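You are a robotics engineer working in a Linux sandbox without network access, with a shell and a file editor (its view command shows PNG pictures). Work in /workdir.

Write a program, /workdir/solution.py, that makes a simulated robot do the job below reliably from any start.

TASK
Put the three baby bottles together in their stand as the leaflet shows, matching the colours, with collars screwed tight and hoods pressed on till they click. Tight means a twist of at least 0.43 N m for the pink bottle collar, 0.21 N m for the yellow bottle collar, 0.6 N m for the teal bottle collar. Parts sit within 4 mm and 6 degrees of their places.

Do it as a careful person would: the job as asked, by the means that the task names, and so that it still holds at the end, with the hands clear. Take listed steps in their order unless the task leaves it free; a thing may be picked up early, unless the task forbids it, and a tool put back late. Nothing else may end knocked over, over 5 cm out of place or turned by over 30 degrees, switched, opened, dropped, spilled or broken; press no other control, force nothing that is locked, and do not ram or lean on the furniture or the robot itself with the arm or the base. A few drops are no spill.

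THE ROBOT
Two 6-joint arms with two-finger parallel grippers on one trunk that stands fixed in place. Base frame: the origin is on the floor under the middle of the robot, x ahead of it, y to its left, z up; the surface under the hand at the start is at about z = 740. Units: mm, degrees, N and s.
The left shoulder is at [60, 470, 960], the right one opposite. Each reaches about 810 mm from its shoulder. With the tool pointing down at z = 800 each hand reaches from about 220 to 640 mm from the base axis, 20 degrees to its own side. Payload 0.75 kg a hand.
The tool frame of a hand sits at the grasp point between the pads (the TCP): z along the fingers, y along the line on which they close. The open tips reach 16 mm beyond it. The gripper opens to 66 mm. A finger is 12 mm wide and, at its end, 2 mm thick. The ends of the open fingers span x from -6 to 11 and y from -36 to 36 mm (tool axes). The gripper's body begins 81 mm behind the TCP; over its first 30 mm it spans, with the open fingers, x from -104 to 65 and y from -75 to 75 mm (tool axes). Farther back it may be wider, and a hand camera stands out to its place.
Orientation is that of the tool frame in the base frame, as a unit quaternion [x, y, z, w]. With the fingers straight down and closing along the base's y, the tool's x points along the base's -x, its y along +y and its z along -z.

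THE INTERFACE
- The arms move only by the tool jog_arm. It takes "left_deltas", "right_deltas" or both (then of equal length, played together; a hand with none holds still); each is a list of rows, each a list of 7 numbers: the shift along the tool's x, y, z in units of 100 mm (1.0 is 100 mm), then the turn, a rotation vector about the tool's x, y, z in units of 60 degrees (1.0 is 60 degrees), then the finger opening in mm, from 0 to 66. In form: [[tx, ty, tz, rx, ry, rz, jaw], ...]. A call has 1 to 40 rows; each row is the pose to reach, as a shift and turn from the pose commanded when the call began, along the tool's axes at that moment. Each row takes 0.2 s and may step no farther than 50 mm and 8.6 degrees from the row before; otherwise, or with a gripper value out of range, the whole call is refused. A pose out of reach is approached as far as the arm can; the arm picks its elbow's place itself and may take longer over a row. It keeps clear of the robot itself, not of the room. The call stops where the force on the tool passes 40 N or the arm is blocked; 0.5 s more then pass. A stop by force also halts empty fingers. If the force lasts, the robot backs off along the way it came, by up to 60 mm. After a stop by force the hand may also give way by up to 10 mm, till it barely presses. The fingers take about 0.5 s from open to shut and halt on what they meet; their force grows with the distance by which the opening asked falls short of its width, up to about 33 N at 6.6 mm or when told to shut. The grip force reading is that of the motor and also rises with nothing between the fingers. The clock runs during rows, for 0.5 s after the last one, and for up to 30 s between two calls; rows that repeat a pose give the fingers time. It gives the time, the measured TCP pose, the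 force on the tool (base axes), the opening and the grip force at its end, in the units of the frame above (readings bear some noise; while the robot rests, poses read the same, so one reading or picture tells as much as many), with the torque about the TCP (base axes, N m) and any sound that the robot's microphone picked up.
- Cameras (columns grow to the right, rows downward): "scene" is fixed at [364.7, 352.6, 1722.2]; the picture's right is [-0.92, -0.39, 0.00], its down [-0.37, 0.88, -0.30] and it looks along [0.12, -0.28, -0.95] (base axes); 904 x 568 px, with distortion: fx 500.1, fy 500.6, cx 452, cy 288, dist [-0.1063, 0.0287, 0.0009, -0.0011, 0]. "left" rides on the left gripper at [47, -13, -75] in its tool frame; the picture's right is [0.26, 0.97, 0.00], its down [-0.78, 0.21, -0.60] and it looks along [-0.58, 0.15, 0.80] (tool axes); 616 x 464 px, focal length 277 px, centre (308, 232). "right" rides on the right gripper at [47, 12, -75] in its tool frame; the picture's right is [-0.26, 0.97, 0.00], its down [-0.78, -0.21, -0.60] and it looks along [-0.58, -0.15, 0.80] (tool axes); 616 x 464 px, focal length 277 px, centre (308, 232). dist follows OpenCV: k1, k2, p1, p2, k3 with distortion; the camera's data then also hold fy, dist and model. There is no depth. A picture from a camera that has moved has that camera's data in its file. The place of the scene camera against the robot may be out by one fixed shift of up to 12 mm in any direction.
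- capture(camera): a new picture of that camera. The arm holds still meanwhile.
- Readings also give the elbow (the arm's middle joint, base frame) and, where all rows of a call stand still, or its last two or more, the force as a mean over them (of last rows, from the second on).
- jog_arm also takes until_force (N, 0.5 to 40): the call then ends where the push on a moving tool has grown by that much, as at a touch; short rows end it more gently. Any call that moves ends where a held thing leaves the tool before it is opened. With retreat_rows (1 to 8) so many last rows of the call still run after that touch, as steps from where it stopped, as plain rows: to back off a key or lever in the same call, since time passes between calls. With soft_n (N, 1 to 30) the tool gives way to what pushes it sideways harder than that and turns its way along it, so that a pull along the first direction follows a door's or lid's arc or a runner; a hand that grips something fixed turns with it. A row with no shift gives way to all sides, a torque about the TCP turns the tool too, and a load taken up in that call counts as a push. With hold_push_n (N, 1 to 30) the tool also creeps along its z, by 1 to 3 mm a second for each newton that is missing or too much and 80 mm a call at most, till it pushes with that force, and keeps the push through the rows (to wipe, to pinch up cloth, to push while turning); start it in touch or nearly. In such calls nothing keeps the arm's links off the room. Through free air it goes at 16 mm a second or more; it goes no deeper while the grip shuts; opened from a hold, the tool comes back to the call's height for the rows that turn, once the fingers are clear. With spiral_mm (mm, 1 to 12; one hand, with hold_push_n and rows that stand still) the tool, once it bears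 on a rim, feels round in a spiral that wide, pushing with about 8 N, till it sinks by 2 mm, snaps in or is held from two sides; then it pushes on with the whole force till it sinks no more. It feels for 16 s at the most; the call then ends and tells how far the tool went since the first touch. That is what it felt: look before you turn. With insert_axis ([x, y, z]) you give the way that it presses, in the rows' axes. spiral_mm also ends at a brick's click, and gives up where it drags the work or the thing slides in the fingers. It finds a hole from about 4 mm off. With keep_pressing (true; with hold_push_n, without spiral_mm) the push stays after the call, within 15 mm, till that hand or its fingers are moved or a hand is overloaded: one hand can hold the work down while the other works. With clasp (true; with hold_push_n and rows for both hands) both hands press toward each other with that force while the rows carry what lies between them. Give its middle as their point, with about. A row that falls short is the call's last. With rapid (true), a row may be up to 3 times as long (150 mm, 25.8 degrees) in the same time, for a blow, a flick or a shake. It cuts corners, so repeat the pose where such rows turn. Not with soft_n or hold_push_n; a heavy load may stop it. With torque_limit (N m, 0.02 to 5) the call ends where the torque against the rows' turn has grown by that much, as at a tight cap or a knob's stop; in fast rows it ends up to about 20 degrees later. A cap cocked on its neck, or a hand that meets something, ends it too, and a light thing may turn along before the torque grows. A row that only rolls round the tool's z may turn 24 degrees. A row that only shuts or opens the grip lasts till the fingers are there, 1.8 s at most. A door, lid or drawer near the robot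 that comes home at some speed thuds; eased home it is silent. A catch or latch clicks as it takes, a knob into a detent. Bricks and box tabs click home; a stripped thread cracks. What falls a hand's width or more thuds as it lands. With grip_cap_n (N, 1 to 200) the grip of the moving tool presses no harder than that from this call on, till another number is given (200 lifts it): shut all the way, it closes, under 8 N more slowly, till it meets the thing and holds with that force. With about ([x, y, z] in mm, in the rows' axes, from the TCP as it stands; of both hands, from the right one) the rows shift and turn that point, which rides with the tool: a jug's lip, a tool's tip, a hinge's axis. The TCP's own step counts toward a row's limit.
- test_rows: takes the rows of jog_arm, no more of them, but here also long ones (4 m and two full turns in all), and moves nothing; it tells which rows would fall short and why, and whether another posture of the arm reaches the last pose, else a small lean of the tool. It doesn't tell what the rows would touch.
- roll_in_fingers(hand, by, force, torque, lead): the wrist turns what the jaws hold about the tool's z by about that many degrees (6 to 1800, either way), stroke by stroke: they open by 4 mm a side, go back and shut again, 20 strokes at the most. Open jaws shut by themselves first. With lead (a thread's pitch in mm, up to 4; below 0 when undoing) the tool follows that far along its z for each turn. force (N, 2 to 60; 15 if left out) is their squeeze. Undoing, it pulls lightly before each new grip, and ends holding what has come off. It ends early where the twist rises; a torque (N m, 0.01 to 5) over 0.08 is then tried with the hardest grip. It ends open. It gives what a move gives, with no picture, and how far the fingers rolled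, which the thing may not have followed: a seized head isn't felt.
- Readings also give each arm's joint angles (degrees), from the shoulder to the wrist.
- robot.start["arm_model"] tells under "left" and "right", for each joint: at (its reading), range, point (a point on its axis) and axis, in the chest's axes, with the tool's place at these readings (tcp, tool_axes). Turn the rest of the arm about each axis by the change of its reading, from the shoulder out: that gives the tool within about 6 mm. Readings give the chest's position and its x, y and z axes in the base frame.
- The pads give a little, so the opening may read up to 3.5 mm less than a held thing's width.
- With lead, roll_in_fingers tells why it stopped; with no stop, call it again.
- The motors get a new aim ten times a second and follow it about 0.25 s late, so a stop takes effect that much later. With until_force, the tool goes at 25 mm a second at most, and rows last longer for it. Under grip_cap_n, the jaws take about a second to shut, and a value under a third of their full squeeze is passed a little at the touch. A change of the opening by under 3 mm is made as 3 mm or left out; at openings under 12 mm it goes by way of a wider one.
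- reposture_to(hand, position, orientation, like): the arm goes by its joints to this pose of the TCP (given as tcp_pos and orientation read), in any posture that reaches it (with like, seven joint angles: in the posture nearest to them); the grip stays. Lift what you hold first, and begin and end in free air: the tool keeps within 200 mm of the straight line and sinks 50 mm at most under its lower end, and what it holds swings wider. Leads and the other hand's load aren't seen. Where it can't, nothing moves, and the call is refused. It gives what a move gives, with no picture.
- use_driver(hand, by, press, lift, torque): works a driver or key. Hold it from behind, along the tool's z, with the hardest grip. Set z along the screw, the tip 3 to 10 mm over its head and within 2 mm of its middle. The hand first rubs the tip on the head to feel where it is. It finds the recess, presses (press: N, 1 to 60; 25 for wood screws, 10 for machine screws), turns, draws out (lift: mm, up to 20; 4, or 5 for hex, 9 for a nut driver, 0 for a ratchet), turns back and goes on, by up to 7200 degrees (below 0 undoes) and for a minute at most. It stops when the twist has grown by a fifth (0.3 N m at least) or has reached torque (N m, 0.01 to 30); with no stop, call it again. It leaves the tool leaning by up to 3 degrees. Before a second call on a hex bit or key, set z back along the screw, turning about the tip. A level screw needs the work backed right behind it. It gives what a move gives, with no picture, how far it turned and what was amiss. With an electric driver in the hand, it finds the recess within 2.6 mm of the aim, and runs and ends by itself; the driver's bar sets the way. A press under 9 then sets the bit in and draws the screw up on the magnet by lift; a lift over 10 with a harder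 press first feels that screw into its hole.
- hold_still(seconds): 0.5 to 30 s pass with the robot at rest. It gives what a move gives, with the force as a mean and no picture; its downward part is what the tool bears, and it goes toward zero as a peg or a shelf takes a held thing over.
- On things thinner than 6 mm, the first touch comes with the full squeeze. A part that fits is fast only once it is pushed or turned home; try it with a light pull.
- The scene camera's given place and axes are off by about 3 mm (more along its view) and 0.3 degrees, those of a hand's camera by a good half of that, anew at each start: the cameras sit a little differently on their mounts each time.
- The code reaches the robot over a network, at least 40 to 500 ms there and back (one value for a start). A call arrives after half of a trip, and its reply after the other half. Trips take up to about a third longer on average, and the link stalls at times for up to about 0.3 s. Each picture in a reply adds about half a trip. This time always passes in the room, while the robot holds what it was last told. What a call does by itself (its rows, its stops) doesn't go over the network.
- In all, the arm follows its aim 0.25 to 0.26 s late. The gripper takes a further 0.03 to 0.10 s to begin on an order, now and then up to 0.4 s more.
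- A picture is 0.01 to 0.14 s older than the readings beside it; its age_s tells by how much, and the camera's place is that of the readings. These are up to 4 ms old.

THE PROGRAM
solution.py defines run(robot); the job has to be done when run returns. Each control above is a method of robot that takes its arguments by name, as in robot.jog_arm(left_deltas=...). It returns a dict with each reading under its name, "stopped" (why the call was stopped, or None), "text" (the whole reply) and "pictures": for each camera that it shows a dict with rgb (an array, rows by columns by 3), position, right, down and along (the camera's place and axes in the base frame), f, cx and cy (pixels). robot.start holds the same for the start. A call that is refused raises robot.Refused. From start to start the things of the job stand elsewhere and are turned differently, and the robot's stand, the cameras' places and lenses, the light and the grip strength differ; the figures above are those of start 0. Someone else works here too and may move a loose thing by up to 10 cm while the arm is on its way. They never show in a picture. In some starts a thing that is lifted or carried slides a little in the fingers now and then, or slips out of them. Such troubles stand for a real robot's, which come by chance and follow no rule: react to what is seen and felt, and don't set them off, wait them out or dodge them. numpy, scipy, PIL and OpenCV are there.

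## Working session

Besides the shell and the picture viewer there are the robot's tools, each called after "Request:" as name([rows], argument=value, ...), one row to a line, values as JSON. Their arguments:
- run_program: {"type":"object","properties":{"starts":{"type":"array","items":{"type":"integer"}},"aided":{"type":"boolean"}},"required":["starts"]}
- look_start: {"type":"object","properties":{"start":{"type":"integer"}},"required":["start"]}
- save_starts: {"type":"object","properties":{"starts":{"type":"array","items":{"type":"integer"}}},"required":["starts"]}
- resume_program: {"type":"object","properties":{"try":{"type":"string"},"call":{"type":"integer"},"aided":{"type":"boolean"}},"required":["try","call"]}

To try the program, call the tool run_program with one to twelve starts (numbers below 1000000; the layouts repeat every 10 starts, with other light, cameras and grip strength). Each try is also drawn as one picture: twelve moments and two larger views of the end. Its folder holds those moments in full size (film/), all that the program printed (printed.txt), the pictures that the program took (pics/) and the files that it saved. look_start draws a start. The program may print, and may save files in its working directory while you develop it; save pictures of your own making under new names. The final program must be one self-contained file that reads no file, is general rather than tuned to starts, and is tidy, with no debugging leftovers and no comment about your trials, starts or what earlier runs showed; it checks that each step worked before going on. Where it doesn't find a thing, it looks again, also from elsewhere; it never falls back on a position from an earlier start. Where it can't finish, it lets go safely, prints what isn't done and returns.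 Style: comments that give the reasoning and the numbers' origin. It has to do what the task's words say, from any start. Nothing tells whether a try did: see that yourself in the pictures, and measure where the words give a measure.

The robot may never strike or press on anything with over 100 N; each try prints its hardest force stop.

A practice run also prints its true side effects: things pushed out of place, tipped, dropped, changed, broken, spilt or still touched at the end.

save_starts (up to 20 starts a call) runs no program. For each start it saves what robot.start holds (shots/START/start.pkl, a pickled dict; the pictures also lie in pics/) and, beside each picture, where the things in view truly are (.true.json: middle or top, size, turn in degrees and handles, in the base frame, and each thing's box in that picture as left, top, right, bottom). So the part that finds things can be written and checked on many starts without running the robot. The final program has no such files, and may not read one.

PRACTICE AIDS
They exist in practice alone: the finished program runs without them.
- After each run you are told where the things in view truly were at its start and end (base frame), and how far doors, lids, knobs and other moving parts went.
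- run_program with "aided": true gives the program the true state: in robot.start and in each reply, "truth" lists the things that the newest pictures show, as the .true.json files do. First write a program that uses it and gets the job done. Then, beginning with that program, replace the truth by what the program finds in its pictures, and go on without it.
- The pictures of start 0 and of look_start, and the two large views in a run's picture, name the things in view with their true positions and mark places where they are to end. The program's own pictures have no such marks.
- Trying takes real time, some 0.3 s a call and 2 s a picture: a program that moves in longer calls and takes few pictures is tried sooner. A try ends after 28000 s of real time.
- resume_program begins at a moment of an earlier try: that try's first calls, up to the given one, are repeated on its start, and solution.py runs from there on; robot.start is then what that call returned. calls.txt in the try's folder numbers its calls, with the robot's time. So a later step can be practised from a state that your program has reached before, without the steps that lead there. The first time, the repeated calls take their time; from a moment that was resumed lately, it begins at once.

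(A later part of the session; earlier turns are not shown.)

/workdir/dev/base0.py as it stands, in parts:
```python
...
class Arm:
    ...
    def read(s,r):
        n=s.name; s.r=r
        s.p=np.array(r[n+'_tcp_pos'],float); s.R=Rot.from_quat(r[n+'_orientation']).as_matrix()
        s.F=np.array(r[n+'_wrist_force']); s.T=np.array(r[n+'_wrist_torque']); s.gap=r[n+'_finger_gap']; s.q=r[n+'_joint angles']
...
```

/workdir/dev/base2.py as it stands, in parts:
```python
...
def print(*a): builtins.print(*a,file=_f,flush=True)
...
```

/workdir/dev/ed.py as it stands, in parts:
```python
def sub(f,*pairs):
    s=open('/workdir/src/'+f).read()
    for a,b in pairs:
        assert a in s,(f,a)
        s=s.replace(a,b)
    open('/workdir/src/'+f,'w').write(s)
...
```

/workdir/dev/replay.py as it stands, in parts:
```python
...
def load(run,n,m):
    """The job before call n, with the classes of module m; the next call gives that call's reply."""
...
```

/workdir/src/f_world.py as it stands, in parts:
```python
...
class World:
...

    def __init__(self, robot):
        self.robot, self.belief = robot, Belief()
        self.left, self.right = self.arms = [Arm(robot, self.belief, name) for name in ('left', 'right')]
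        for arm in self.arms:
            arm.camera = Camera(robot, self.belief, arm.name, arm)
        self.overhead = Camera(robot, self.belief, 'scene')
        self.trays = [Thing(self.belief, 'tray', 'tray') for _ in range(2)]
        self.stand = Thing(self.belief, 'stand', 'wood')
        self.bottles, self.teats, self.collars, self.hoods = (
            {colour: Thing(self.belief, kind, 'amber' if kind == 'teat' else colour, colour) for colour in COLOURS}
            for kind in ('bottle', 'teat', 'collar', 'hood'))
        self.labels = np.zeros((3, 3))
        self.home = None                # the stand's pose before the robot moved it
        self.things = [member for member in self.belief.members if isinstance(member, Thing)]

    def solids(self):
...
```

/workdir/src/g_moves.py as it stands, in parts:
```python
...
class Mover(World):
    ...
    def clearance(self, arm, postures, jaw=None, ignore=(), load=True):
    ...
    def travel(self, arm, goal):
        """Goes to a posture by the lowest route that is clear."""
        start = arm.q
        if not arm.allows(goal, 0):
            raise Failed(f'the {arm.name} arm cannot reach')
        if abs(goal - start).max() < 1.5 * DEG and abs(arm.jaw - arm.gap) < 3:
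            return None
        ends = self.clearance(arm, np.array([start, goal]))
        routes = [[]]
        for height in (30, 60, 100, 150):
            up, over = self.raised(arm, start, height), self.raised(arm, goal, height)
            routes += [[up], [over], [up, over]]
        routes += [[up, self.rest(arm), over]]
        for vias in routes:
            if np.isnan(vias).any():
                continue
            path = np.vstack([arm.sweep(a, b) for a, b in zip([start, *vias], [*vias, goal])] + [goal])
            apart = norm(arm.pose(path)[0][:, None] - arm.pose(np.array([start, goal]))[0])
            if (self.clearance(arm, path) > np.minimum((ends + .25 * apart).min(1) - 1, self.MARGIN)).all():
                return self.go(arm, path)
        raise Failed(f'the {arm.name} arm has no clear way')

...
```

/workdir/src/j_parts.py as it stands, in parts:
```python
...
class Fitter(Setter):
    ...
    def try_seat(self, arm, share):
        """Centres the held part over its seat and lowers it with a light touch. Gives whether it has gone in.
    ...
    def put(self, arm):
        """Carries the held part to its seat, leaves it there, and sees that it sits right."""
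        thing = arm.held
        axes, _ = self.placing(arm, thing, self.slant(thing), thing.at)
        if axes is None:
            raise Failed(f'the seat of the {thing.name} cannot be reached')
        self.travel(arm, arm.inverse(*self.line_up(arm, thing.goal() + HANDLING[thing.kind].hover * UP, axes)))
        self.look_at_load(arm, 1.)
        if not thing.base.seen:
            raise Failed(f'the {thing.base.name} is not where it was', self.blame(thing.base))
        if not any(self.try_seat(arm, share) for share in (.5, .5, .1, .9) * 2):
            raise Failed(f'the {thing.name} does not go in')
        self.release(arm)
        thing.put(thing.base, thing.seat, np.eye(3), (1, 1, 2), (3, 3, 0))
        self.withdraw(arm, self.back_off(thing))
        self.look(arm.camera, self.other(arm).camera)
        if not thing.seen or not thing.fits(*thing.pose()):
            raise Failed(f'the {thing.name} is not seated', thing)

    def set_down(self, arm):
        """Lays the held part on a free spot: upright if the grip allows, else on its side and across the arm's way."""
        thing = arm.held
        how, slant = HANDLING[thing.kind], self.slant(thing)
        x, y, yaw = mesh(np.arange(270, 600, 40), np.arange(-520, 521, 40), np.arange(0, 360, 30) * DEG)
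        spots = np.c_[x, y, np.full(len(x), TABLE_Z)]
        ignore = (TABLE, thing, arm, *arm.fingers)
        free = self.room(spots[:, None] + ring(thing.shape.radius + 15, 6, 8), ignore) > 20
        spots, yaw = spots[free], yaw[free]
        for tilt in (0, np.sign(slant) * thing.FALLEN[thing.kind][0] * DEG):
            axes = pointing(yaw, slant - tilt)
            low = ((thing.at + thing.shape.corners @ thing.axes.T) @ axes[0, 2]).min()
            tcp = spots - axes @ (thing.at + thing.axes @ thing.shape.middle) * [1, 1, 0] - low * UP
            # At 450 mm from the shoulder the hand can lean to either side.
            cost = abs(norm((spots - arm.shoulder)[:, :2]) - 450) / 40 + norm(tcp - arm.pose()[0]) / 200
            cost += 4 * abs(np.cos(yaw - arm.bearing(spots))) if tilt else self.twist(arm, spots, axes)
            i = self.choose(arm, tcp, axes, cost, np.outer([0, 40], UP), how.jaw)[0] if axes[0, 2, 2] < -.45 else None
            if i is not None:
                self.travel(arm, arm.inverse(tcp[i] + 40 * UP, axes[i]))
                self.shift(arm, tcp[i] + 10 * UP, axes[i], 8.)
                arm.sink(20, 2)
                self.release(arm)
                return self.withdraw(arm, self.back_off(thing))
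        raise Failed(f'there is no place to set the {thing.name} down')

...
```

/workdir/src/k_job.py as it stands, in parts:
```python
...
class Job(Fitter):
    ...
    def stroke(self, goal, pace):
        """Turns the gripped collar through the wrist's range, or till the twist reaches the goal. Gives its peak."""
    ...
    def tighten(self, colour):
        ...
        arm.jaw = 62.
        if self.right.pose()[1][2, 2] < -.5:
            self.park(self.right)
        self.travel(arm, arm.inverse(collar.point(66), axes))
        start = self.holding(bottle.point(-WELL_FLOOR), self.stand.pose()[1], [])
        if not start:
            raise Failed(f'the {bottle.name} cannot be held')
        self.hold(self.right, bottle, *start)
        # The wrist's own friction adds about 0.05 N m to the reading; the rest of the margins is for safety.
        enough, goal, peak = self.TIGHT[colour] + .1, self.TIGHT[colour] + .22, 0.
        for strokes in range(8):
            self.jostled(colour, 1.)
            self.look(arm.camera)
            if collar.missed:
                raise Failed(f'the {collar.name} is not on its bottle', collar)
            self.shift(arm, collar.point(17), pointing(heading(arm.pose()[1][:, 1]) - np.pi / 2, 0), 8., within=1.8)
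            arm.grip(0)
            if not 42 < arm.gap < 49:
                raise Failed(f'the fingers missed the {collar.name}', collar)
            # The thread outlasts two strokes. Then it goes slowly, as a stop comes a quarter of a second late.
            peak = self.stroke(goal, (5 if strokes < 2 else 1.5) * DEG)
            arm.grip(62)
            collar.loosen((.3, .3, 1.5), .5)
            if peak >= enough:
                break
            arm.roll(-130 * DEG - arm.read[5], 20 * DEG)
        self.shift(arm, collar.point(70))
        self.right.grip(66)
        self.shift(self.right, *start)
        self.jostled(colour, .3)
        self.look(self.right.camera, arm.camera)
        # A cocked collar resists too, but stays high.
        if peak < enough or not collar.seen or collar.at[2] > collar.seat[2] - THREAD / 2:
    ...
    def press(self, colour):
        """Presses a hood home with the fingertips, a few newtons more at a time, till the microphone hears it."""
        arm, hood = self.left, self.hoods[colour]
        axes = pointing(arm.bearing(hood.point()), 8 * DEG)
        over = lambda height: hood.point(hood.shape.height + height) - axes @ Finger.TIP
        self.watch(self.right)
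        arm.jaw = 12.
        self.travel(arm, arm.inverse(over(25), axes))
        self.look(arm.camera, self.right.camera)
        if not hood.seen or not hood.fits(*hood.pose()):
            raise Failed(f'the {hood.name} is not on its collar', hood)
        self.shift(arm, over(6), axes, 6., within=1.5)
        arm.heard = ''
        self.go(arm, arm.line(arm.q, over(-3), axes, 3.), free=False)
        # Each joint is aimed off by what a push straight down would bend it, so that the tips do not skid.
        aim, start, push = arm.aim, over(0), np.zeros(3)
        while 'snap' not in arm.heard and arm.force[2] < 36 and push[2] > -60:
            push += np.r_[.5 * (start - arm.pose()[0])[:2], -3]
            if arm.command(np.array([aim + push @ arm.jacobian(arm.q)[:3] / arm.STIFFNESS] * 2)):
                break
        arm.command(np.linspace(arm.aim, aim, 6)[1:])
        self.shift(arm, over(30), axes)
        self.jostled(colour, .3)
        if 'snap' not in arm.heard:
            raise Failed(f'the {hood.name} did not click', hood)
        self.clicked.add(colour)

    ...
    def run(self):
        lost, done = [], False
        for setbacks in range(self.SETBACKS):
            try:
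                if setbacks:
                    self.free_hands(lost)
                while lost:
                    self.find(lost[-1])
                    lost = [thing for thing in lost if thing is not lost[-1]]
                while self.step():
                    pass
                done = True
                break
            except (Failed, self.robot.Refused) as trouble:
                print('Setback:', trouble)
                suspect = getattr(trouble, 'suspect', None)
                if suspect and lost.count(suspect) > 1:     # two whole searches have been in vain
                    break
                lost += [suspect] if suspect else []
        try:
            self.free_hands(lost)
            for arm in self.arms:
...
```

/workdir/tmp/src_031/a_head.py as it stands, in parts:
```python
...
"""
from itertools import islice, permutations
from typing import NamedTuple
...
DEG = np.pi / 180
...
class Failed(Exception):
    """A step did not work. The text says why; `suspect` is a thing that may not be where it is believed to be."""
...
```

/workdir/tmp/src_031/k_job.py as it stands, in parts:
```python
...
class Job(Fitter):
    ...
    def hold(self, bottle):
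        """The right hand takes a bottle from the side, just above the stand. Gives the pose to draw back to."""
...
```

```bash
cd /workdir && cat src/b_shapes.py src/c_belief.py
```

```text
# -------------------------------------------------------------------------------------------------------- shapes
# Sizes are measured from pictures of the parts and of the hand.

TABLE_Z = 740.
TRAY_FLOOR = 5.
STAND_SIZE = np.array([270., 84., 36.])
WELL_PITCH, WELL_RADIUS, WELL_FLOOR = 88., 28., 6.
THREAD = 6.                         # a collar goes down by this much as it is screwed on, in a little over two turns
COLOURS = ('pink', 'yellow', 'teal')

# Each material's look as logarithms of brightness, red/green and blue/green, all against the table top.
PAINTS = dict(table=(0, 0, 0), pink=(-.25, .45, .21), yellow=(-.4, .18, -.9), teal=(-.6, -.6, 0),
              amber=(-.25, .17, -.53), wood=(.02, .1, -.25), tray=(-.8, -.08, .13), glass=(-.2, -.04, .045),
              black=(-1.7, .07, -.09))
PAINTS |= {f'dark {name}': np.add(PAINTS[name], (-.8, 0, 0)) for name in COLOURS + ('wood',)}
PAINT = {name: i for i, name in enumerate(PAINTS)}
LOOKS = np.array(list(PAINTS.values()))
SHADED = np.array([PAINT[f'dark {name}' if name in COLOURS else name] for name in PAINTS])
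BEHIND = -1                         # stands for the paint of whatever lies behind an edge


def ring(radius, height, count=24):
    angle = np.arange(count) * 2 * np.pi / count
    return np.c_[radius * np.cos(angle), radius * np.sin(angle), np.full(count, height)]


def box(xs, ys, zs):
    return np.array([(x, y, z) for x in xs for y in ys for z in zs], float)


def circle_edge(radius, height):
    points = ring(radius, height, 48)
    return points, np.cross(UP, points) * 2 * np.pi / 48


def straight_edge(a, b, step=5.):
    a, b = np.array(a, float), np.array(b, float)
    count = int(norm(b - a) / step) + 1
    return a + (np.arange(count)[:, None] + .5) / count * (b - a), np.tile((b - a) / count, (count, 1))


class Shape:
    """A union of convex solids, each given as (corners, paint). Holes are painted on: (middle, radius, paint, rim's).

    `edges(eye)` yields the lines that a camera at `eye` can see, as (points, steps along the line, paint inside,
    paint outside, which points count). The inside is on the left of the steps.
    """
    vagueness = .25                 # how far the real thing may differ from this model
    sheen = 0.                      # how far in from its outline a glossy thing mirrors the room, not its own paint

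    def __init__(self, solids, holes=()):
        self.holes, self.squash = holes, np.ones(3)     # a soft thing is seen scaled by this while it is gripped
        solids = solids + [(np.vstack([ring(radius, -.1), ring(radius, .1)]) + middle, paint)
                           for middle, radius, paint, _ in holes]
        planes = [np.unique(ConvexHull(corners).equations.round(4), axis=0) for corners, _ in solids]
        self.solids, self.paints = solids, np.array([PAINT[paint] for _, paint in solids])
        self.firsts = np.cumsum([0] + [len(p) for p in planes[:-1]])
        self.normals, self.offsets = np.vstack(planes)[:, :3], np.vstack(planes)[:, 3]
        self.corners = np.vstack([corners for corners, _ in solids])
        self.middle, self.half = (self.corners.min(0) + self.corners.max(0)) / 2, np.ptp(self.corners, axis=0) / 2
        self.radius = norm(self.corners - self.middle).max()

    def skin(self, step):
        """Points all over the surface, about a step apart."""
        points = [self.corners]
        for corners, _ in self.solids:
            for a, b, c in corners[ConvexHull(corners).simplices]:
                t = np.linspace(0, 1, int(2 * max(norm(b - a), norm(c - a)) / step) + 2)
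                points += [a + u * (b - a) + t[t <= 1.001 - u, None] * (c - a) for u in t]
        points = np.vstack(points)
        return points[np.unique((points / step).round(), axis=0, return_index=True)[1]]

    def edges(self, eye):
        for middle, radius, paint, rim in self.holes:
            points, steps = circle_edge(radius, 0)
            yield points + middle, -steps if middle[2] else steps, rim, paint, True

    def distance(self, points):
        """Never more than the true distance; the bounding box cuts off the reach of sharp corners."""
        planes = np.maximum.reduceat(points @ self.normals.T + self.offsets, self.firsts, axis=-1).min(-1)
        return np.maximum(planes, (abs(points - self.middle) - self.half).max(-1))

    def hit(self, eye, rays):
        """How far each ray goes till it enters the shape, and the paint there."""
        normals = self.normals / self.squash
        slope = rays @ normals.T + 1e-9
        depth = -(normals @ eye + self.offsets) / slope
        enter = np.maximum.reduceat(np.where(slope < 0, depth, 0), self.firsts, axis=1)
        leave = np.minimum.reduceat(np.where(slope > 0, depth, np.inf), self.firsts, axis=1)
        depth = np.where((enter > 0) & (enter < leave), enter, np.inf)
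        return depth.min(1), self.paints[depth.argmin(1)]


class Turned(Shape):
    """A body of revolution, from (radius, height) points; each stretch has the paint last named."""

    def __init__(self, *profile, holes=(), sheen=0.):
        self.profile, self.skins, self.sheen = [], [], sheen
        for item in profile:
            if isinstance(item, str):
                paint = item
            else:
                self.profile.append(item)
                self.skins.append(paint)
        self.stretches = list(zip(self.profile, self.profile[1:], self.skins[1:]))
        self.height = self.profile[-1][1]
        super().__init__([(np.vstack([ring(*a), ring(*b)]), paint) for a, b, paint in self.stretches if b[1] > a[1]],
                         holes)

    def edges(self, eye):
        yield from super().edges(eye)
        around, away, last = unit(ring(1, 0, 48)), norm(eye[:2]) + 1e-6, None
        for (r0, z0), (r1, z1), paint in self.stretches:
            rise, taper = z1 - z0, r0 - r1
            front = rise * (around @ eye - r0) + taper * (eye[2] - z0) > 0
            if last:
                points, steps = circle_edge(r0, z0)
                yield points, steps, paint, None, front & ~last[0]
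                yield points, -steps, last[1], None, last[0] & ~front
                yield points, steps, paint, last[1], front & last[0] & (paint != last[1])
            last = front, paint
            cosine = (r0 - taper * (eye[2] - z0) / rise) / away if rise > 2 else 1
            for side in (1, -1) if abs(cosine) < 1 else ():
                out = about_z(heading(eye) + side * np.arccos(cosine))[:, 0]
                points, steps = straight_edge(r0 * out + z0 * UP, r1 * out + z1 * UP, 3.)
                yield points, side * steps, paint, None, True


class Stand(Shape):
    def __init__(self):
        x, y, z = STAND_SIZE / [2, 2, 1]
        self.outline = np.array([(x, y, 0), (-x, y, 0), (-x, -y, 0), (x, -y, 0)])
        self.wells = np.outer([-1, 0, 1], [WELL_PITCH, 0, 0])
        super().__init__([(box((-x, x), (-y, y), (z - .1, z)), 'wood'), (box((-x, x), (-y, y), (0, z - .1)), 'dark wood')],
                         [(well + z * UP, WELL_RADIUS, 'dark wood', 'wood') for well in self.wells])

    def edges(self, eye):
        yield from super().edges(eye)
        top = STAND_SIZE[2] * UP
        for a, b in zip(self.outline, np.roll(self.outline, -1, axis=0)):
            front = np.cross(b - a, UP) @ (eye - a) > 0
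            yield *straight_edge(a + top, b + top), 'wood', 'dark wood' if front else None, True
            yield *straight_edge(a, b), 'dark wood', None, front


class Tray(Shape):
    vagueness = 1.
    HALF, RIM, CORNER = np.array([85., 130., 0.]), 12.4, 20.4

    def __init__(self):
        bends = ring(self.CORNER, 0, 12)
        self.outline = np.vstack([np.roll(bends, -3 * i, axis=0)[:4] + (self.HALF - self.CORNER) * [x, y, 0]
                                  for i, (x, y) in enumerate(((1, 1), (-1, 1), (-1, -1), (1, -1)))])
        slab = lambda corners, top: (np.vstack([corners, corners + top * UP]), 'tray')
        sides = [np.roll(self.outline, -4 * i - 2, axis=0)[:4] for i in range(4)]
        super().__init__([slab(self.outline, TRAY_FLOOR)] + [slab(side, self.RIM) for side in sides])

    def edges(self, eye):
        """Only the rim's far sides: the near ones merge with their shadows."""
        rim = self.outline + self.RIM * UP
        for a, b in zip(rim, np.roll(rim, -1, axis=0)):
            yield *straight_edge(a, b, 8.), 'tray', None, unit(np.cross(b - a, UP)) @ unit(eye - a) < .15


class Finger(Shape):
    """In tool axes, with the pad's face at y = 0; `side` is the sign of y on which the finger lies."""
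    vagueness = .15
    BLADE = np.array([(8.4, 0, 15.6), (-1, -.1, 16.95), (8.33, 2.51, 15.64), (-1, 2.5, 16.9),
                      (21, 4, -43), (-22.24, 5.65, -43), (20.62, 26.43, -43), (-22, 26.4, -43)])
    TIP = BLADE[:2].mean(0)
    ROOT = np.vstack([BLADE[4:], box((-26, 29), (5, 32), (-51, -72))])

    def __init__(self, side):
        self.side = side
        super().__init__([(corners * [1, side, 1], 'black') for corners in (self.BLADE, self.ROOT)])

    def edges(self, eye):
        """The two long edges that stand out as the hand's own camera sees them."""
        corners = self.BLADE * [1, self.side, 1]
        for a, b in ((6, 2), (1, 5)):
            points, steps = straight_edge(corners[a], corners[b], 3.)
            yield points, self.side * steps, 'black', None, (points[:, 2] > -18) & (points[:, 2] < 14)


def part_shape(kind, colour):
    hole = lambda height, radius: (height * UP, radius, f'dark {colour}', colour)
    return {'bottle': lambda: Turned('glass', (0, 0), (27, 0), (27, 69.1), colour, (27, 84.4), 'glass', (17.5, 103.6),
                                     (17.5, 118.3), (0, 118.3)),
            'teat': lambda: Turned('amber', (0, 0), (12.5, 0), (12.5, 7.4), (17.5, 7.4), (17.5, 10.2), (12.5, 10.2),
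                                   (12.5, 19.6), (5, 30.4), (5, 40.6), (2.8, 43), (0, 43)),
            'collar': lambda: Turned(colour, (0, 0), (23.7, 0), (23.7, 12.8), (20.4, 12.8), (20.4, 18), (19, 20),
                                     (0, 20), holes=[hole(20, 13.4), hole(0, 19.5)]),
            'hood': lambda: Turned(colour, (0, 0), (23.1, 0), (22.4, 30.2), (20.7, 38), (15, 43.1), (0, 43.1),
                                   holes=[hole(0, 21)], sheen=2.5),
            }[kind]()


# The gripper's body in tool axes: slide rail, spare camera block, wrist, and the camera on its own side.
def palm_shape(side):
    return Shape([(corners, 'black') for corners in (
        box((-28, 32), (-76, 76), (-120, -72)), box((-111, -25), (-22, 22), (-130, -81)),
        box((-30, 30), (-32, 32), (-230, -120)), box((25, 66), (-2 * side, 28 * side), (-97, -70)))])


def link_shape(length):
    return Shape([(np.vstack([ring(45, -35, 8), ring(45, length + 35, 8)]), 'black')])


TABLE = Shape([(box((175, 1000), (-900, 900), (TABLE_Z - 50, TABLE_Z)), 'table')])
PLATFORM = Shape([(box((-300, 175), (-700, 700), (600, 833)), 'black')])       # what the arms stand on


# ------------------------------------------------------------------------------------------- what is known, and how well

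class Belief:
    """The errors of all poses and of both arms form one Gaussian, so a look at one thing also tells of the others.

    Each member owns some of its columns, and can `nudge` itself by a correction.
    """

    def __init__(self):
        self.cov, self.members = np.zeros((0, 0)), []

    def enrol(self, member, sigmas):
        first = len(self.cov)
        self.cov = np.pad(self.cov, (0, len(sigmas)))
        self.cov[first:, first:] = np.diag(np.square(sigmas))
        self.members.append(member)
        return slice(first, len(self.cov))

    def nudge(self, correction):
        for member in self.members:
            member.nudge(correction[member.columns])


class Body:
    """Something with a pose in the frame of its parent: an arm, another body, or None for the base frame."""

    def __init__(self, belief, name, shape=None, paint='black'):
        self.belief, self.name, self.shape, self.paint = belief, name, shape, paint
        self.columns = belief.enrol(self, np.zeros(6))
        self.parent, self.at, self.axes = None, np.zeros(3), np.eye(3)

    def put(self, parent, at, axes, shift, swing, pivot=None):
        """Starts afresh at a pose, with the doubts given as for `loosen`."""
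        self.parent, self.at, self.axes = parent, np.array(at, float), axes
        self.belief.cov[self.columns] = self.belief.cov[:, self.columns] = 0
        return self.loosen(shift, swing, pivot)

    def loosen(self, shift, swing, pivot=None):
        """Adds doubt: sigmas along, and in degrees about, the parent's axes; the swing is about `pivot`."""
        root = np.eye(6)
        if pivot is not None:
            root[:3, 3:] = skew(pivot - self.at)
        root = root * np.r_[shift * np.ones(3), swing * np.full(3, DEG)]
        self.belief.cov[self.columns, self.columns] += root @ root.T
        return self

    def nudge(self, correction):
        self.at, self.axes = self.at + correction[:3], turn(correction[3:]) @ self.axes

    def frame(self):
        return self.parent.pose() if self.parent else (np.zeros(3), np.eye(3))

    def pose(self):
        at, axes = self.frame()
        return at + axes @ self.at, axes @ self.axes

    def point(self, height=0.):
        at, axes = self.pose()
        return at + height * axes[:, 2]

    def middle(self):
        at, axes = self.pose()
        return at + axes @ self.shape.middle

    def motion(self, point):
        """How the errors shift a point that rides on this body (three rows), and turn the body (three rows)."""
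        jac = self.parent.motion(point) if self.parent else np.zeros((6, len(self.belief.cov)))
        at, axes = self.frame()
        lever = skew(at + axes @ self.at - point)
        jac[:, self.columns] += np.block([[axes, lever @ axes], [np.zeros((3, 3)), axes]])
        return jac
```

```bash
cd /workdir && export OMP_NUM_THREADS=1 && python3 - <<'E'
exec(open('dev/ed.py').read())
sub('a_head.py',("import islice, permutations","import islice, permutations, product"))
sub('g_moves.py',("""        for vias in routes:
            if np.isnan""","""        # The margin grows with the distance from either end; failing all routes, a third of it has to do.
        for share, vias in product((1, 1 / 3), routes):
            if np.isnan"""),
("""            if (self.clearance(arm, path) > np.minimum((ends + .25 * apart).min(1) - 1, self.MARGIN)).all():
""","""            margin = np.minimum((ends + share * apart / 4).min(1) - 1, share * self.MARGIN)
            if (self.clearance(arm, path) > margin).all():
"""))
sub('f_world.py',("""        self.home = None                # the stand's pose before the robot moved it
""","""        self.home = None                # the stand's pose before the robot moved it
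        self.twists, self.clicked = {}, set()       # by colour: the tight collars' twists, and the hoods that are home
"""))
sub('k_job.py',("""
    def __init__(self, robot):
        super().__init__(robot)
        self.twists, self.clicked = {}, set()       # by colour
""",""),
("""        # The wrist's own friction adds about 0.05 N m to the reading; the rest of the margins is for safety.
        enough, goal, peak = self.TIGHT[colour] + .1, self.TIGHT[colour] + .22, 0.
""","""        # The wrist's own friction adds about 0.05 N m to the reading. It aims higher, as far as the grips hold.
        enough, goal, peak = self.TIGHT[colour] + .05, self.TIGHT[colour] + .22, 0.
"""),
("""            peak = self.stroke(goal, (5 if strokes < 2 else 1.5) * DEG)
""","""            peak = max(peak, self.stroke(goal, (5 if strokes < 2 else 1.5) * DEG))
"""),
("""            if peak >= enough:
                break""","""            if peak >= enough + .1 * (strokes < 4):
                break"""),
("""        lost, done = [], False
""","""        lost, done = [], False
        troubles = Failed, self.robot.Refused, ValueError       # the last comes of sums with a pose out of reach
"""),
("except (Failed, self.robot.Refused) as trouble","except troubles as trouble"))
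sub('j_parts.py',("""        if not any(self.try_seat(arm, share) for share in (.5, .5, .1, .9) * 2):
            raise Failed(f'the {thing.name} does not go in')
""","""        arm.heard = ''
        if not any(self.try_seat(arm, share) for share in (.5, .5, .1, .9) * 2):
            raise Failed(f'the {thing.name} does not go in')
        if thing.kind == 'hood' and 'snap' in arm.heard:    # the easiest fits go home under that touch
            self.clicked.add(thing.colour)
"""),
("""        for tilt in (0, np.sign(slant) * thing.FALLEN[thing.kind][0] * DEG):
""","""        for tilt in (0, np.sign(slant) * thing.FALLEN[thing.kind][0] * DEG, slant - 20 * DEG):
"""),
('''"""Lays the held part on a free spot: upright if the grip allows, else on its side and across the arm's way."""''',
'''"""Lays the held part on a free spot: upright, or on its side across the arm's way, or however it can."""'''))
E
sh dev/build.sh && sh dev/dry10.sh 2>&1 | cut -c1-160 | grep -v "^ *\(left\|right\)"
```

```text
0 stand [345.  90. 740.] -10 
0 {'rows': 1669} 11s
1 stand [345.  90. 740.] -10 
1 {'rows': 1656} 11s
2 stand [345.  90. 740.] -10 
2 {'rows': 1647} 10s
3 stand [345.  90. 740.] -10 
3 {'rows': 1635} 11s
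4 stand [345.  90. 740.] -10 
4 {'rows': 1638} 10s
5 stand [345.  90. 740.] -10 
5 {'rows': 1666} 11s
6 stand [345.  90. 740.] -10 
6 {'rows': 1647} 12s
7 stand [345.  90. 740.] -10 
7 {'rows': 1669} 11s
8 stand [345.  90. 740.] -10 
8 {'rows': 1655} 10s
9 stand [345.  90. 740.] -10 
9 {'rows': 1664} 11s
```

Request:
run_program(starts=[5,6,10], aided=true)

```text
start 5: the program ran to its end; ended at 1146 s after 487 calls; force stops 0; side effects: none; picture: runs/032_start5/film.png
truly, at the start (base frame, mm): wooden bottle stand middle [564.0, 130.0, 758.0], turned -93.0 degrees; pink baby bottle middle [648.0, 410.0, 804.0], turned -96.0 degrees; bottle teat middle [554.0, 336.0, 766.0], turned -96.0 degrees; yellow baby bottle middle [732.0, 401.0, 804.0], turned -71.0 degrees; bottle teat middle [639.0, 326.0, 766.0], turned -96.0 degrees; teal baby bottle middle [563.0, 419.0, 804.0], turned -46.0 degrees; bottle teat middle [723.0, 317.0, 766.0], turned -96.0 degrees; pink bottle collar middle [546.0, -126.0, 755.0], turned -100.0 degrees; pink bottle hood middle [364.0, -174.0, 766.0], turned -100.0 degrees; yellow bottle collar middle [379.0, -95.0, 755.0], turned -100.0 degrees; yellow bottle hood middle [448.0, -189.0, 766.0], turned -100.0 degrees; teal bottle collar middle [462.0, -110.0, 755.0], turned -100.0 degrees; teal bottle hood middle [532.0, -204.0, 766.0], turned -100.0 degrees; drying tray middle [455.0, -150.0, 747.0], turned -100.0 degrees; drying tray middle [643.0, 370.0, 747.0], turned -96.0 degrees
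truly, at the end (base frame, mm): wooden bottle stand middle [599.0, 147.0, 758.0], turned -68.0 degrees; pink baby bottle middle [566.0, 227.0, 805.0], turned -159.0 degrees; yellow baby bottle middle [600.0, 146.0, 805.0], turned 133.0 degrees; teal baby bottle middle [630.0, 65.0, 805.0], turned -145.0 degrees; pink bottle collar middle [566.0, 227.0, 863.0], turned -130.0 degrees; pink bottle hood middle [566.0, 227.0, 888.0], turned -134.0 degrees; yellow bottle collar middle [600.0, 146.0, 863.0], turned 148.0 degrees; yellow bottle hood middle [600.0, 146.0, 888.0], turned -170.0 degrees; teal bottle collar middle [630.0, 65.0, 863.0], turned 138.0 degrees; teal bottle hood middle [630.0, 65.0, 888.0], turned -143.0 degrees
Setback: there is no way to slide the stand
Setback: there is no way to slide the stand
Setback: there is no way to slide the stand
Setback: there is no way to slide the stand
Setback: there is no way to slide the stand
Setback: there is no way to slide the stand
Setback: there is no way to slide the stand
Setback: there is no way to slide the stand
Setback: there is no way to slide the stand
Setback: there is no way to slide the stand
Setback: there is no way to slide the stand
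Setback: there is no way to slide the stand
Setback: there is no way to slide the stand
Setback: there is no way to slide the stand
Setback: there is no way to slide the stand
Setback: there is no way to slide the stand
Not done: stand not back

start 6: the program ran to its end; ended at 1555 s after 666 calls; force stops 0; side effects: none; picture: runs/032_start6/film.png
truly, at the start (base frame, mm): wooden bottle stand middle [485.0, 16.0, 758.0], turned -102.0 degrees; pink baby bottle middle [606.0, 304.0, 804.0], turned -101.0 degrees; bottle teat middle [507.0, 237.0, 766.0], turned -101.0 degrees; yellow baby bottle middle [689.0, 288.0, 804.0], turned -76.0 degrees; bottle teat middle [590.0, 221.0, 766.0], turned -101.0 degrees; teal baby bottle middle [522.0, 320.0, 804.0], turned -51.0 degrees; bottle teat middle [674.0, 206.0, 766.0], turned -101.0 degrees; pink bottle collar middle [604.0, -230.0, 755.0], turned -87.0 degrees; pink bottle hood middle [439.0, -319.0, 766.0], turned -87.0 degrees; yellow bottle collar middle [434.0, -240.0, 755.0], turned -87.0 degrees; yellow bottle hood middle [524.0, -315.0, 766.0], turned -87.0 degrees; teal bottle collar middle [519.0, -235.0, 755.0], turned -87.0 degrees; teal bottle hood middle [609.0, -310.0, 766.0], turned -87.0 degrees; drying tray middle [521.0, -275.0, 747.0], turned -87.0 degrees; drying tray middle [598.0, 265.0, 747.0], turned -101.0 degrees
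truly, at the end (base frame, mm): wooden bottle stand middle [485.0, 15.0, 758.0], turned -98.0 degrees; pink baby bottle middle [498.0, 101.0, 805.0], turned 170.0 degrees; yellow baby bottle middle [485.0, 15.0, 805.0], turned -137.0 degrees; teal baby bottle middle [471.0, -72.0, 805.0], turned -131.0 degrees; pink bottle collar middle [498.0, 101.0, 863.0], turned -82.0 degrees; pink bottle hood middle [498.0, 101.0, 888.0], turned -12.0 degrees; yellow bottle collar middle [485.0, 15.0, 863.0], turned -116.0 degrees; yellow bottle hood middle [485.0, 15.0, 888.0], turned -167.0 degrees; teal bottle collar middle [471.0, -72.0, 863.0], turned -99.0 degrees; teal bottle hood middle [471.0, -72.0, 888.0], turned -106.0 degrees; drying tray middle [521.0, -275.0, 747.0], turned -87.0 degrees
Done. Twists read: pink 0.65 N m, yellow 0.45 N m, teal 0.82 N m

start 10: the program ran to its end; ended at 1272 s after 511 calls; force stops 0; side effects: none; picture: runs/032_start10/film.png
truly, at the start (base frame, mm): wooden bottle stand middle [478.0, 73.0, 758.0], turned -101.0 degrees; pink baby bottle middle [553.0, 382.0, 804.0], turned -97.0 degrees; bottle teat middle [458.0, 309.0, 766.0], turned -97.0 degrees; yellow baby bottle middle [637.0, 372.0, 804.0], turned -72.0 degrees; bottle teat middle [543.0, 299.0, 766.0], turned -97.0 degrees; teal baby bottle middle [468.0, 392.0, 804.0], turned -47.0 degrees; bottle teat middle [627.0, 289.0, 766.0], turned -97.0 degrees; pink bottle collar middle [605.0, -228.0, 755.0], turned -110.0 degrees; pink bottle hood middle [418.0, -244.0, 766.0], turned -110.0 degrees; yellow bottle collar middle [445.0, -169.0, 755.0], turned -110.0 degrees; yellow bottle hood middle [497.0, -274.0, 766.0], turned -110.0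 degrees; teal bottle collar middle [525.0, -199.0, 755.0], turned -110.0 degrees; teal bottle hood middle [577.0, -303.0, 766.0], turned -110.0 degrees; drying tray middle [511.0, -236.0, 747.0], turned -110.0 degrees; drying tray middle [548.0, 342.0, 747.0], turned -97.0 degrees
truly, at the end (base frame, mm): wooden bottle stand middle [471.0, 72.0, 758.0], turned -92.0 degrees; pink baby bottle middle [476.0, 159.0, 805.0], turned 166.0 degrees; yellow baby bottle middle [472.0, 73.0, 805.0], turned -123.0 degrees; teal baby bottle middle [467.0, -18.0, 805.0], turned -126.0 degrees; pink bottle collar middle [476.0, 159.0, 863.0], turned -179.0 degrees; pink bottle hood middle [476.0, 159.0, 888.0], turned -174.0 degrees; yellow bottle collar middle [472.0, 73.0, 863.0], turned 120.0 degrees; yellow bottle hood middle [472.0, 73.0, 888.0], turned 166.0 degrees; teal bottle collar middle [467.0, -18.0, 863.0], turned 162.0 degrees; teal bottle hood middle [467.0, -18.0, 888.0], turned -138.0 degrees; drying tray middle [548.0, 342.0, 747.0], turned -97.0 degrees; drying tray middle [511.0, -236.0, 747.0], turned -110.0 degrees
Done. Twists read: pink 0.67 N m, yellow 0.51 N m, teal 0.82 N m
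```

```bash
cd /workdir; grep -E '^(==|!!)' runs/032_start5/log.txt | tail -45 | head -20 | cut -c1-120; cat dev/lg.sh; awk '/== shunt/{f=1} f' runs/032_start5/log.txt | head -60 | cut -c1-220
```

```text
== shunt #486
!! FAILED shunt there is no way to slide the stand
== free_hands #486
== shunt #486
!! FAILED shunt there is no way to slide the stand
== free_hands #486
== shunt #486
!! FAILED shunt there is no way to slide the stand
== free_hands #486
== shunt #486
!! FAILED shunt there is no way to slide the stand
== free_hands #486
== shunt #486
!! FAILED shunt there is no way to slide the stand
== free_hands #486
== shunt #486
!! FAILED shunt there is no way to slide the stand
== free_hands #486
== shunt #486
!! FAILED shunt there is no way to slide the stand
# lg.sh run from to : the log between two call numbers
awk -v a=$2 -v b=$3 '{ if ($1 ~ /^#/) n=substr($1,2)+0; if (n>=a && n<=b) print }' /workdir/runs/$1/log.txt | sed -E 's/ (tr|fi):(1\.00|\.[6-9][0-9])( |$)/ /g; s/ (tr|fi):(1\.00|\.[6-9][0-9])( |$)/ /g; s/ [a-z]+:[.0-9]+![0-9]?[0-9]\/[0-9]+//g; s/\{.grip_cap_n.: ([0-9]+)\}/cap\1/; s/ +/ /g' | cut -c1-${4:-220}
== shunt #454
#455 L t=1047 n=22 (299.8,500.9,1019.4) q6=4 F(6,-0,2) T(0.04,0.03,0.02) gap 12.5     
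#456 R t=1049 n=5 (381.5,-80.5,985.5) q6=-21 F(-5,-7,0) T(-0.16,0.20,0.04) gap 64.3     
#457 R leap t=1051 (433.8,-32.9,928.9) dq (0.2,-1.5,0.3,-0.1,0.8,0.1) 
#458 R t=1053 n=7 (412.2,10.2,829.5) q6=23 F(-6,-6,5) T(-0.09,0.03,-0.05) gap 64.3     
#459 look right 0.3s fi:.93 fi:.86 tb:.90 st:.88(-3.9,-0.8,0.1) yb:.83 th:.80 tc:.48!107/2 tr:.99
#460 look left 0.0s 
#461 R t=1058 n=10 (434.1,72.5,804.9) q6=28 F(-5,-7,4) T(0.15,-0.05,0.06) gap 64.3     
#462 R t=1059 n=3 (434.3,72.9,804.8) q6=28 F(-4,-6,4) T(0.00,-0.03,0.01) gap 51.8 {'grip_cap_n': 200}    
#463 R t=1066 n=30 (539.1,48.5,804.1) q6=58 F(-12,-6,5) T(-0.10,0.10,-0.21) gap 51.8     
#464 R t=1068 n=3 (544.8,44.0,804.8) q6=58 F(-6,-4,4) T(-0.08,-0.01,-0.03) gap 65.9 {'grip_cap_n': 200}    
#465 R t=1070 n=7 (524.3,-17.1,833.9) q6=46 F(8,6,-6) T(-0.17,0.00,-0.14) gap 65.8     
#466 R t=1074 n=9 (557.3,-21.4,972.5) q6=49 F(2,-0,-4) T(0.09,-0.06,0.19) gap 65.8     
#467 R leap t=1075 (547.8,-42.8,964.8) dq (-0.1,1.2,0.3,-0.8,-0.2,0.6) 
#468 R t=1078 n=10 (396.7,-43.8,969.9) q6=-2 F(2,3,-3) T(0.11,-0.12,0.01) gap 65.8     
#469 look right 0.4s fi:1.00 fi:.88 st:.77(-2.7,-3.2,0.1) yh:.92 pb:.78 th:.91 tr:1.00 yb:.80 tr:1.00 ph:.92 tb:.88 pc:.93 yc:1.00 tc:.98
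#470 look scene 0.2s tr:.99 st:.96(-2.8,-2.5,0.1) tr:1.00 ph:.89 yh:.76 th:.75 tb:.84 yb:.79 tc:.88 yc:.88 pb:.80 pc:1.00
== shunt #470
#471 R t=1086 n=23 (300.1,-500.7,1019.8) q6=1 F(7,-0,2) T(-0.03,-0.21,0.02) gap 65.8     
#472 L t=1091 n=15 (404.4,186.0,963.3) q6=22 F(1,-0,3) T(0.05,0.11,-0.10) gap 65.8     
#473 L leap t=1093 (381.9,120.9,949.9) dq (0.2,-1.0,-0.6,-0.1,0.5,0.1) 
#474 L t=1096 n=13 (306.8,107.2,834.4) q6=28 F(-1,4,4) T(0.07,0.18,0.01) gap 65.8     
#475 look left 0.2s fi:1.00 fi:.99 pb:.91 st:.93(-2.8,-2.5,0.1) ph:.93 tr:1.00 pc:.77 tr:1.00
#476 look right 0.1s fi:1.00 fi:1.00
#477 L t=1101 n=10 (364.8,85.8,804.5) q6=26 F(-2,5,4) T(-0.01,-0.11,0.07) gap 65.8     
#478 L t=1102 n=3 (365.4,85.5,804.1) q6=26 F(-1,1,2) T(0.02,-0.09,0.12) gap 52.2 {'grip_cap_n': 200}    
#479 L t=1110 n=32 (563.5,224.1,804.1) q6=11 F(-11,5,8) T(0.02,0.14,0.00) gap 52.2     
#480 L t=1111 n=3 (563.6,225.3,801.7) q6=11 F(-4,2,4) T(0.04,0.12,0.02) gap 65.9 {'grip_cap_n': 200}    
#481 L t=1114 n=8 (506.4,246.4,839.6) q6=10 F(5,-3,-6) T(0.01,0.15,-0.06) gap 65.9     
#482 L t=1116 n=6 (502.7,229.1,943.3) q6=19 F(-1,-2,-4) T(-0.08,-0.15,0.06) gap 65.9     
#483 L leap t=1118 (483.9,205.6,935.9) dq (0.1,0.7,0.4,-0.0,-0.3,-0.1) 
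#484 L t=1120 n=6 (454.0,219.5,972.1) q6=7 F(1,0,-4) T(-0.06,-0.12,0.00) gap 65.9     
#485 look left 0.4s fi:.93 fi:.96 st:.74(-1.6,-5.7,-0.0) yh:.73 tr:1.00 ph:.86 pb:.89 yb:.89 tb:.94 pc:.92 yc:.97 th:.89 tr:1.00 tc:1.00
#486 look scene 0.2s tr:.98 tr:1.00 st:.87(-2.2,-5.1,-0.1) ph:.87 th:.80 yh:.84 tb:.92 tc:.93 pb:.62 pc:.96 yb:.60!16/0 yc:.98!14/0
== shunt #486
!! FAILED shunt there is no way to slide the stand
== free_hands #486
== shunt #486
!! FAILED shunt there is no way to slide the stand
== free_hands #486
== shunt #486
!! FAILED shunt there is no way to slide the stand
== free_hands #486
== shunt #486
!! FAILED shunt there is no way to slide the stand
== free_hands #486
== shunt #486
!! FAILED shunt there is no way to slide the stand
== free_hands #486
== shunt #486
!! FAILED shunt there is no way to slide the stand
== free_hands #486
== shunt #486
!! FAILED shunt there is no way to slide the stand
== free_hands #486
== shunt #486
!! FAILED shunt there is no way to slide the stand
== free_hands #486
== shunt #486
!! FAILED shunt there is no way to slide the stand
```

View /workdir/runs/032_start5/film.png

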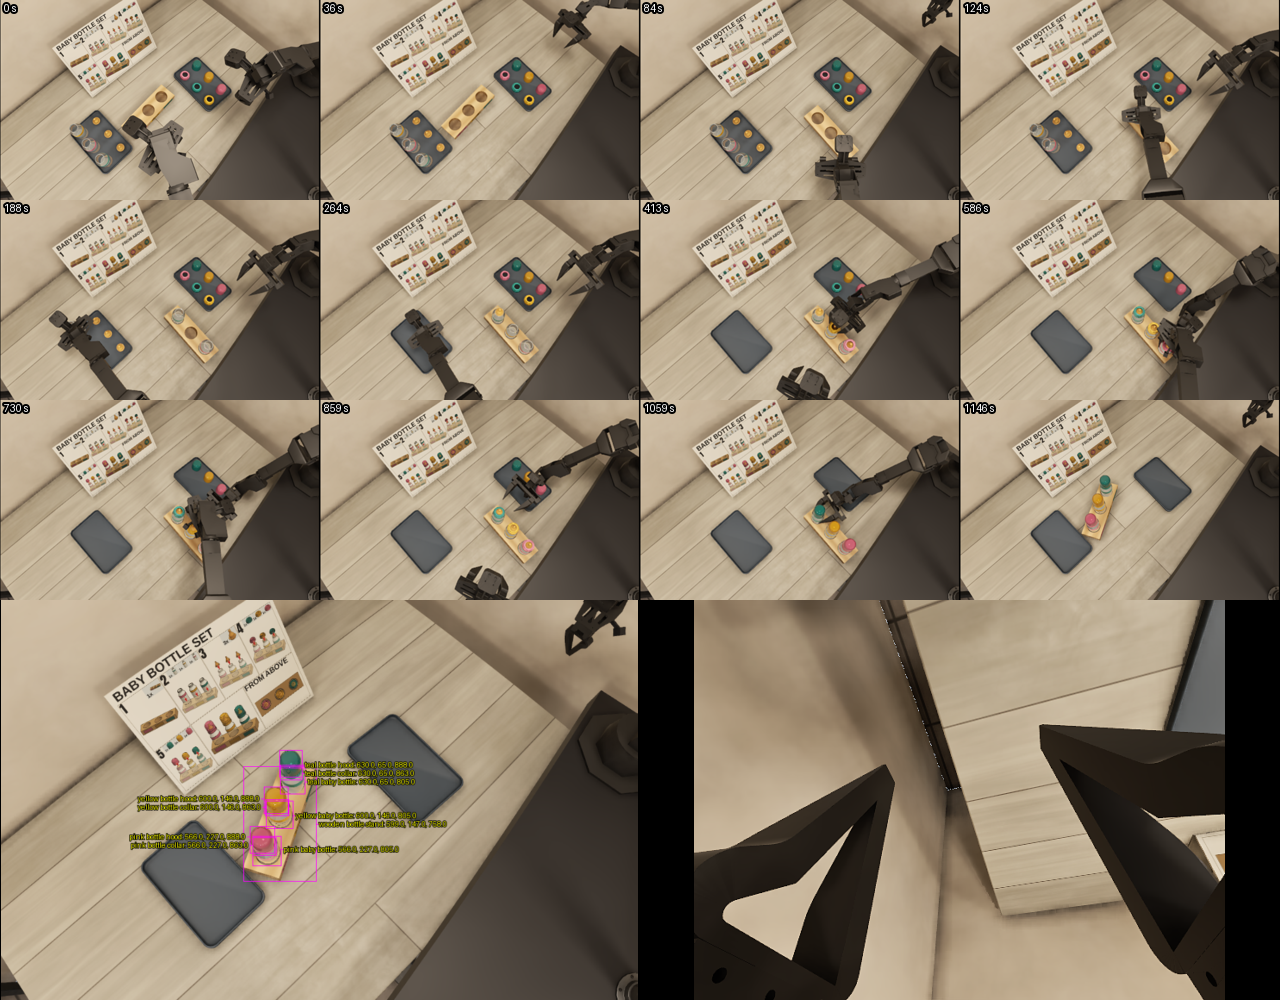

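```bash
cd /workdir && export OMP_NUM_THREADS=1 && for s in 6 10; do grep -E '^(==|!!)' runs/032_start$s/log.txt | tr '\n' ';' | sed 's/== //g' | cut -c1-1500; echo; awk '/== shunt/{f=1} f' runs/032_start$s/log.txt | grep -E "gap 5[0-9]|==" | cut -c1-130; done; grep -h -o "heard.*" runs/032*/log.txt | sort | uniq -c
python3 - <<'E'
import pickle,numpy as np
for s in (5,6,10):
    st,calls=pickle.load(open(f'/workdir/runs/032_start{s}/calls.pkl','rb')); last=None
    for i,(n,kw,r) in enumerate(calls):
        for t in r.get('truth') or []:
            if 'stand' in t['name'] and n=='capture':
                p=np.r_[t['centre'][:2],t['yaw']]
                if last is None or abs(p-last).max()>4: print(s,i+1,p.round(1)); last=p
E
```

```text
survey #0;bring_stand #32;take left teal bottle #46;put left teal bottle #53;take left pink bottle #73;put left pink bottle #80;take left yellow bottle #98;put left yellow bottle #107;take left teat #121;put left teat #128;take left teat #146;put left teat #155;take left teat #168;put left teat #176;take right pink collar #190;put right pink collar #197;take right teal collar #273;put right teal collar #281;take right yellow collar #298;put right yellow collar #305;tighten pink pink hood #321;tighten yellow yellow hood #383;tighten teal teal hood #421;take right yellow hood #475;put right yellow hood #484;take right pink hood #507;put right pink hood #514;take right teal hood #553;put right teal hood #562;press pink pink hood #581;press yellow yellow hood #590;press teal teal hood #599;shunt #609;shunt #627;shunt #644;check #660;free_hands #664;

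== shunt #609
#619 R t=1423 n=3 (436.4,71.6,804.9) q6=34 F(1,1,3) T(-0.11,-0.02,0.01) gap 51.3 {'grip_cap_n': 200}    
#620 R t=1430 n=32 (463.7,-74.3,805.4) q6=29 F(6,7,-6) T(-0.11,0.11,-0.17) gap 51.3     
== shunt #627
#636 L t=1467 n=3 (331.2,49.0,804.3) q6=-7 F(1,-3,2) T(0.12,0.15,0.04) gap 51.9 {'grip_cap_n': 200}    
#637 L t=1474 n=32 (502.1,102.6,803.6) q6=-29 F(-10,5,5) T(-0.15,0.12,-0.08) gap 51.9     
== shunt #644
#652 R t=1511 n=3 (510.6,-75.9,803.3) q6=-26 F(-4,-3,4) T(0.01,0.07,0.03) gap 51.6 {'grip_cap_n': 200}    
#653 R t=1518 n=32 (468.7,-80.6,807.0) q6=-23 F(7,5,-5) T(0.01,0.13,0.10) gap 51.6     
== check #660
== free_hands #664
survey #0;bring_stand #17;take left teal bottle #29;put left teal bottle #36;take left pink bottle #51;put left pink bottle #58;take left yellow bottle #71;put left yellow bottle #78;take left teat #92;put left teat #99;take left teat #112;put left teat #119;take left teat #132;put left teat #139;take right pink collar #153;put right pink collar #160;take right yellow collar #180;put right yellow collar #187;take right teal collar #201;put right teal collar #208;tighten pink pink hood #224;tighten yellow yellow hood #267;tighten teal teal hood #306;take right yellow hood #350;put right yellow hood #359;take right pink hood #378;put right pink hood #385;take right teal hood #406;put right teal hood #413;press pink pink hood #428;press yellow yellow hood #442;press teal teal hood #452;shunt #461;shunt #477;shunt #489;check #505;free_hands #509;

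== shunt #461
#469 R t=1139 n=3 (437.7,78.2,804.5) q6=37 F(-7,-8,5) T(0.14,0.10,0.08) gap 51.6 {'grip_cap_n': 200}    
#470 R t=1147 n=32 (458.8,-11.2,804.6) q6=34 F(5,8,-7) T(-0.11,0.02,-0.14) gap 51.6     
== shunt #477
#483 L t=1182 n=3 (300.5,70.5,803.5) q6=143 F(-4,4,4) T(-0.05,0.10,-0.06) gap 51.6 {'grip_cap_n': 200}    
#484 L t=1190 n=32 (493.6,162.9,803.6) q6=123 F(-17,6,7) T(0.06,0.01,0.15) gap 51.6     
== shunt #489
#497 R t=1228 n=3 (548.3,-7.3,804.5) q6=-26 F(-4,-4,4) T(0.02,0.00,-0.05) gap 51.6 {'grip_cap_n': 200}    
#498 R t=1235 n=32 (467.5,-18.9,805.0) q6=-23 F(8,5,-6) T(-0.15,0.10,0.13) gap 51.6     
== check #505
== free_hands #509
      9 heard: snap 
5 3 [564. 130. -93.]
5 29 [351.  92. -11.]
5 469 [457.  70. -11.]
5 485 [599. 147. -68.]
6 3 [ 485.   16. -102.]
6 44 [350.  93. -13.]
6 473 [350.  98. -12.]
6 626 [399.  -6. -41.]
6 643 [508.  21. -86.]
6 659 [485.  15. -98.]
10 3 [ 478.   73. -101.]
10 27 [346.  84.  -3.]
10 476 [377.  30. -26.]
10 488 [518.  80. -70.]
10 504 [471.  72. -92.]
```

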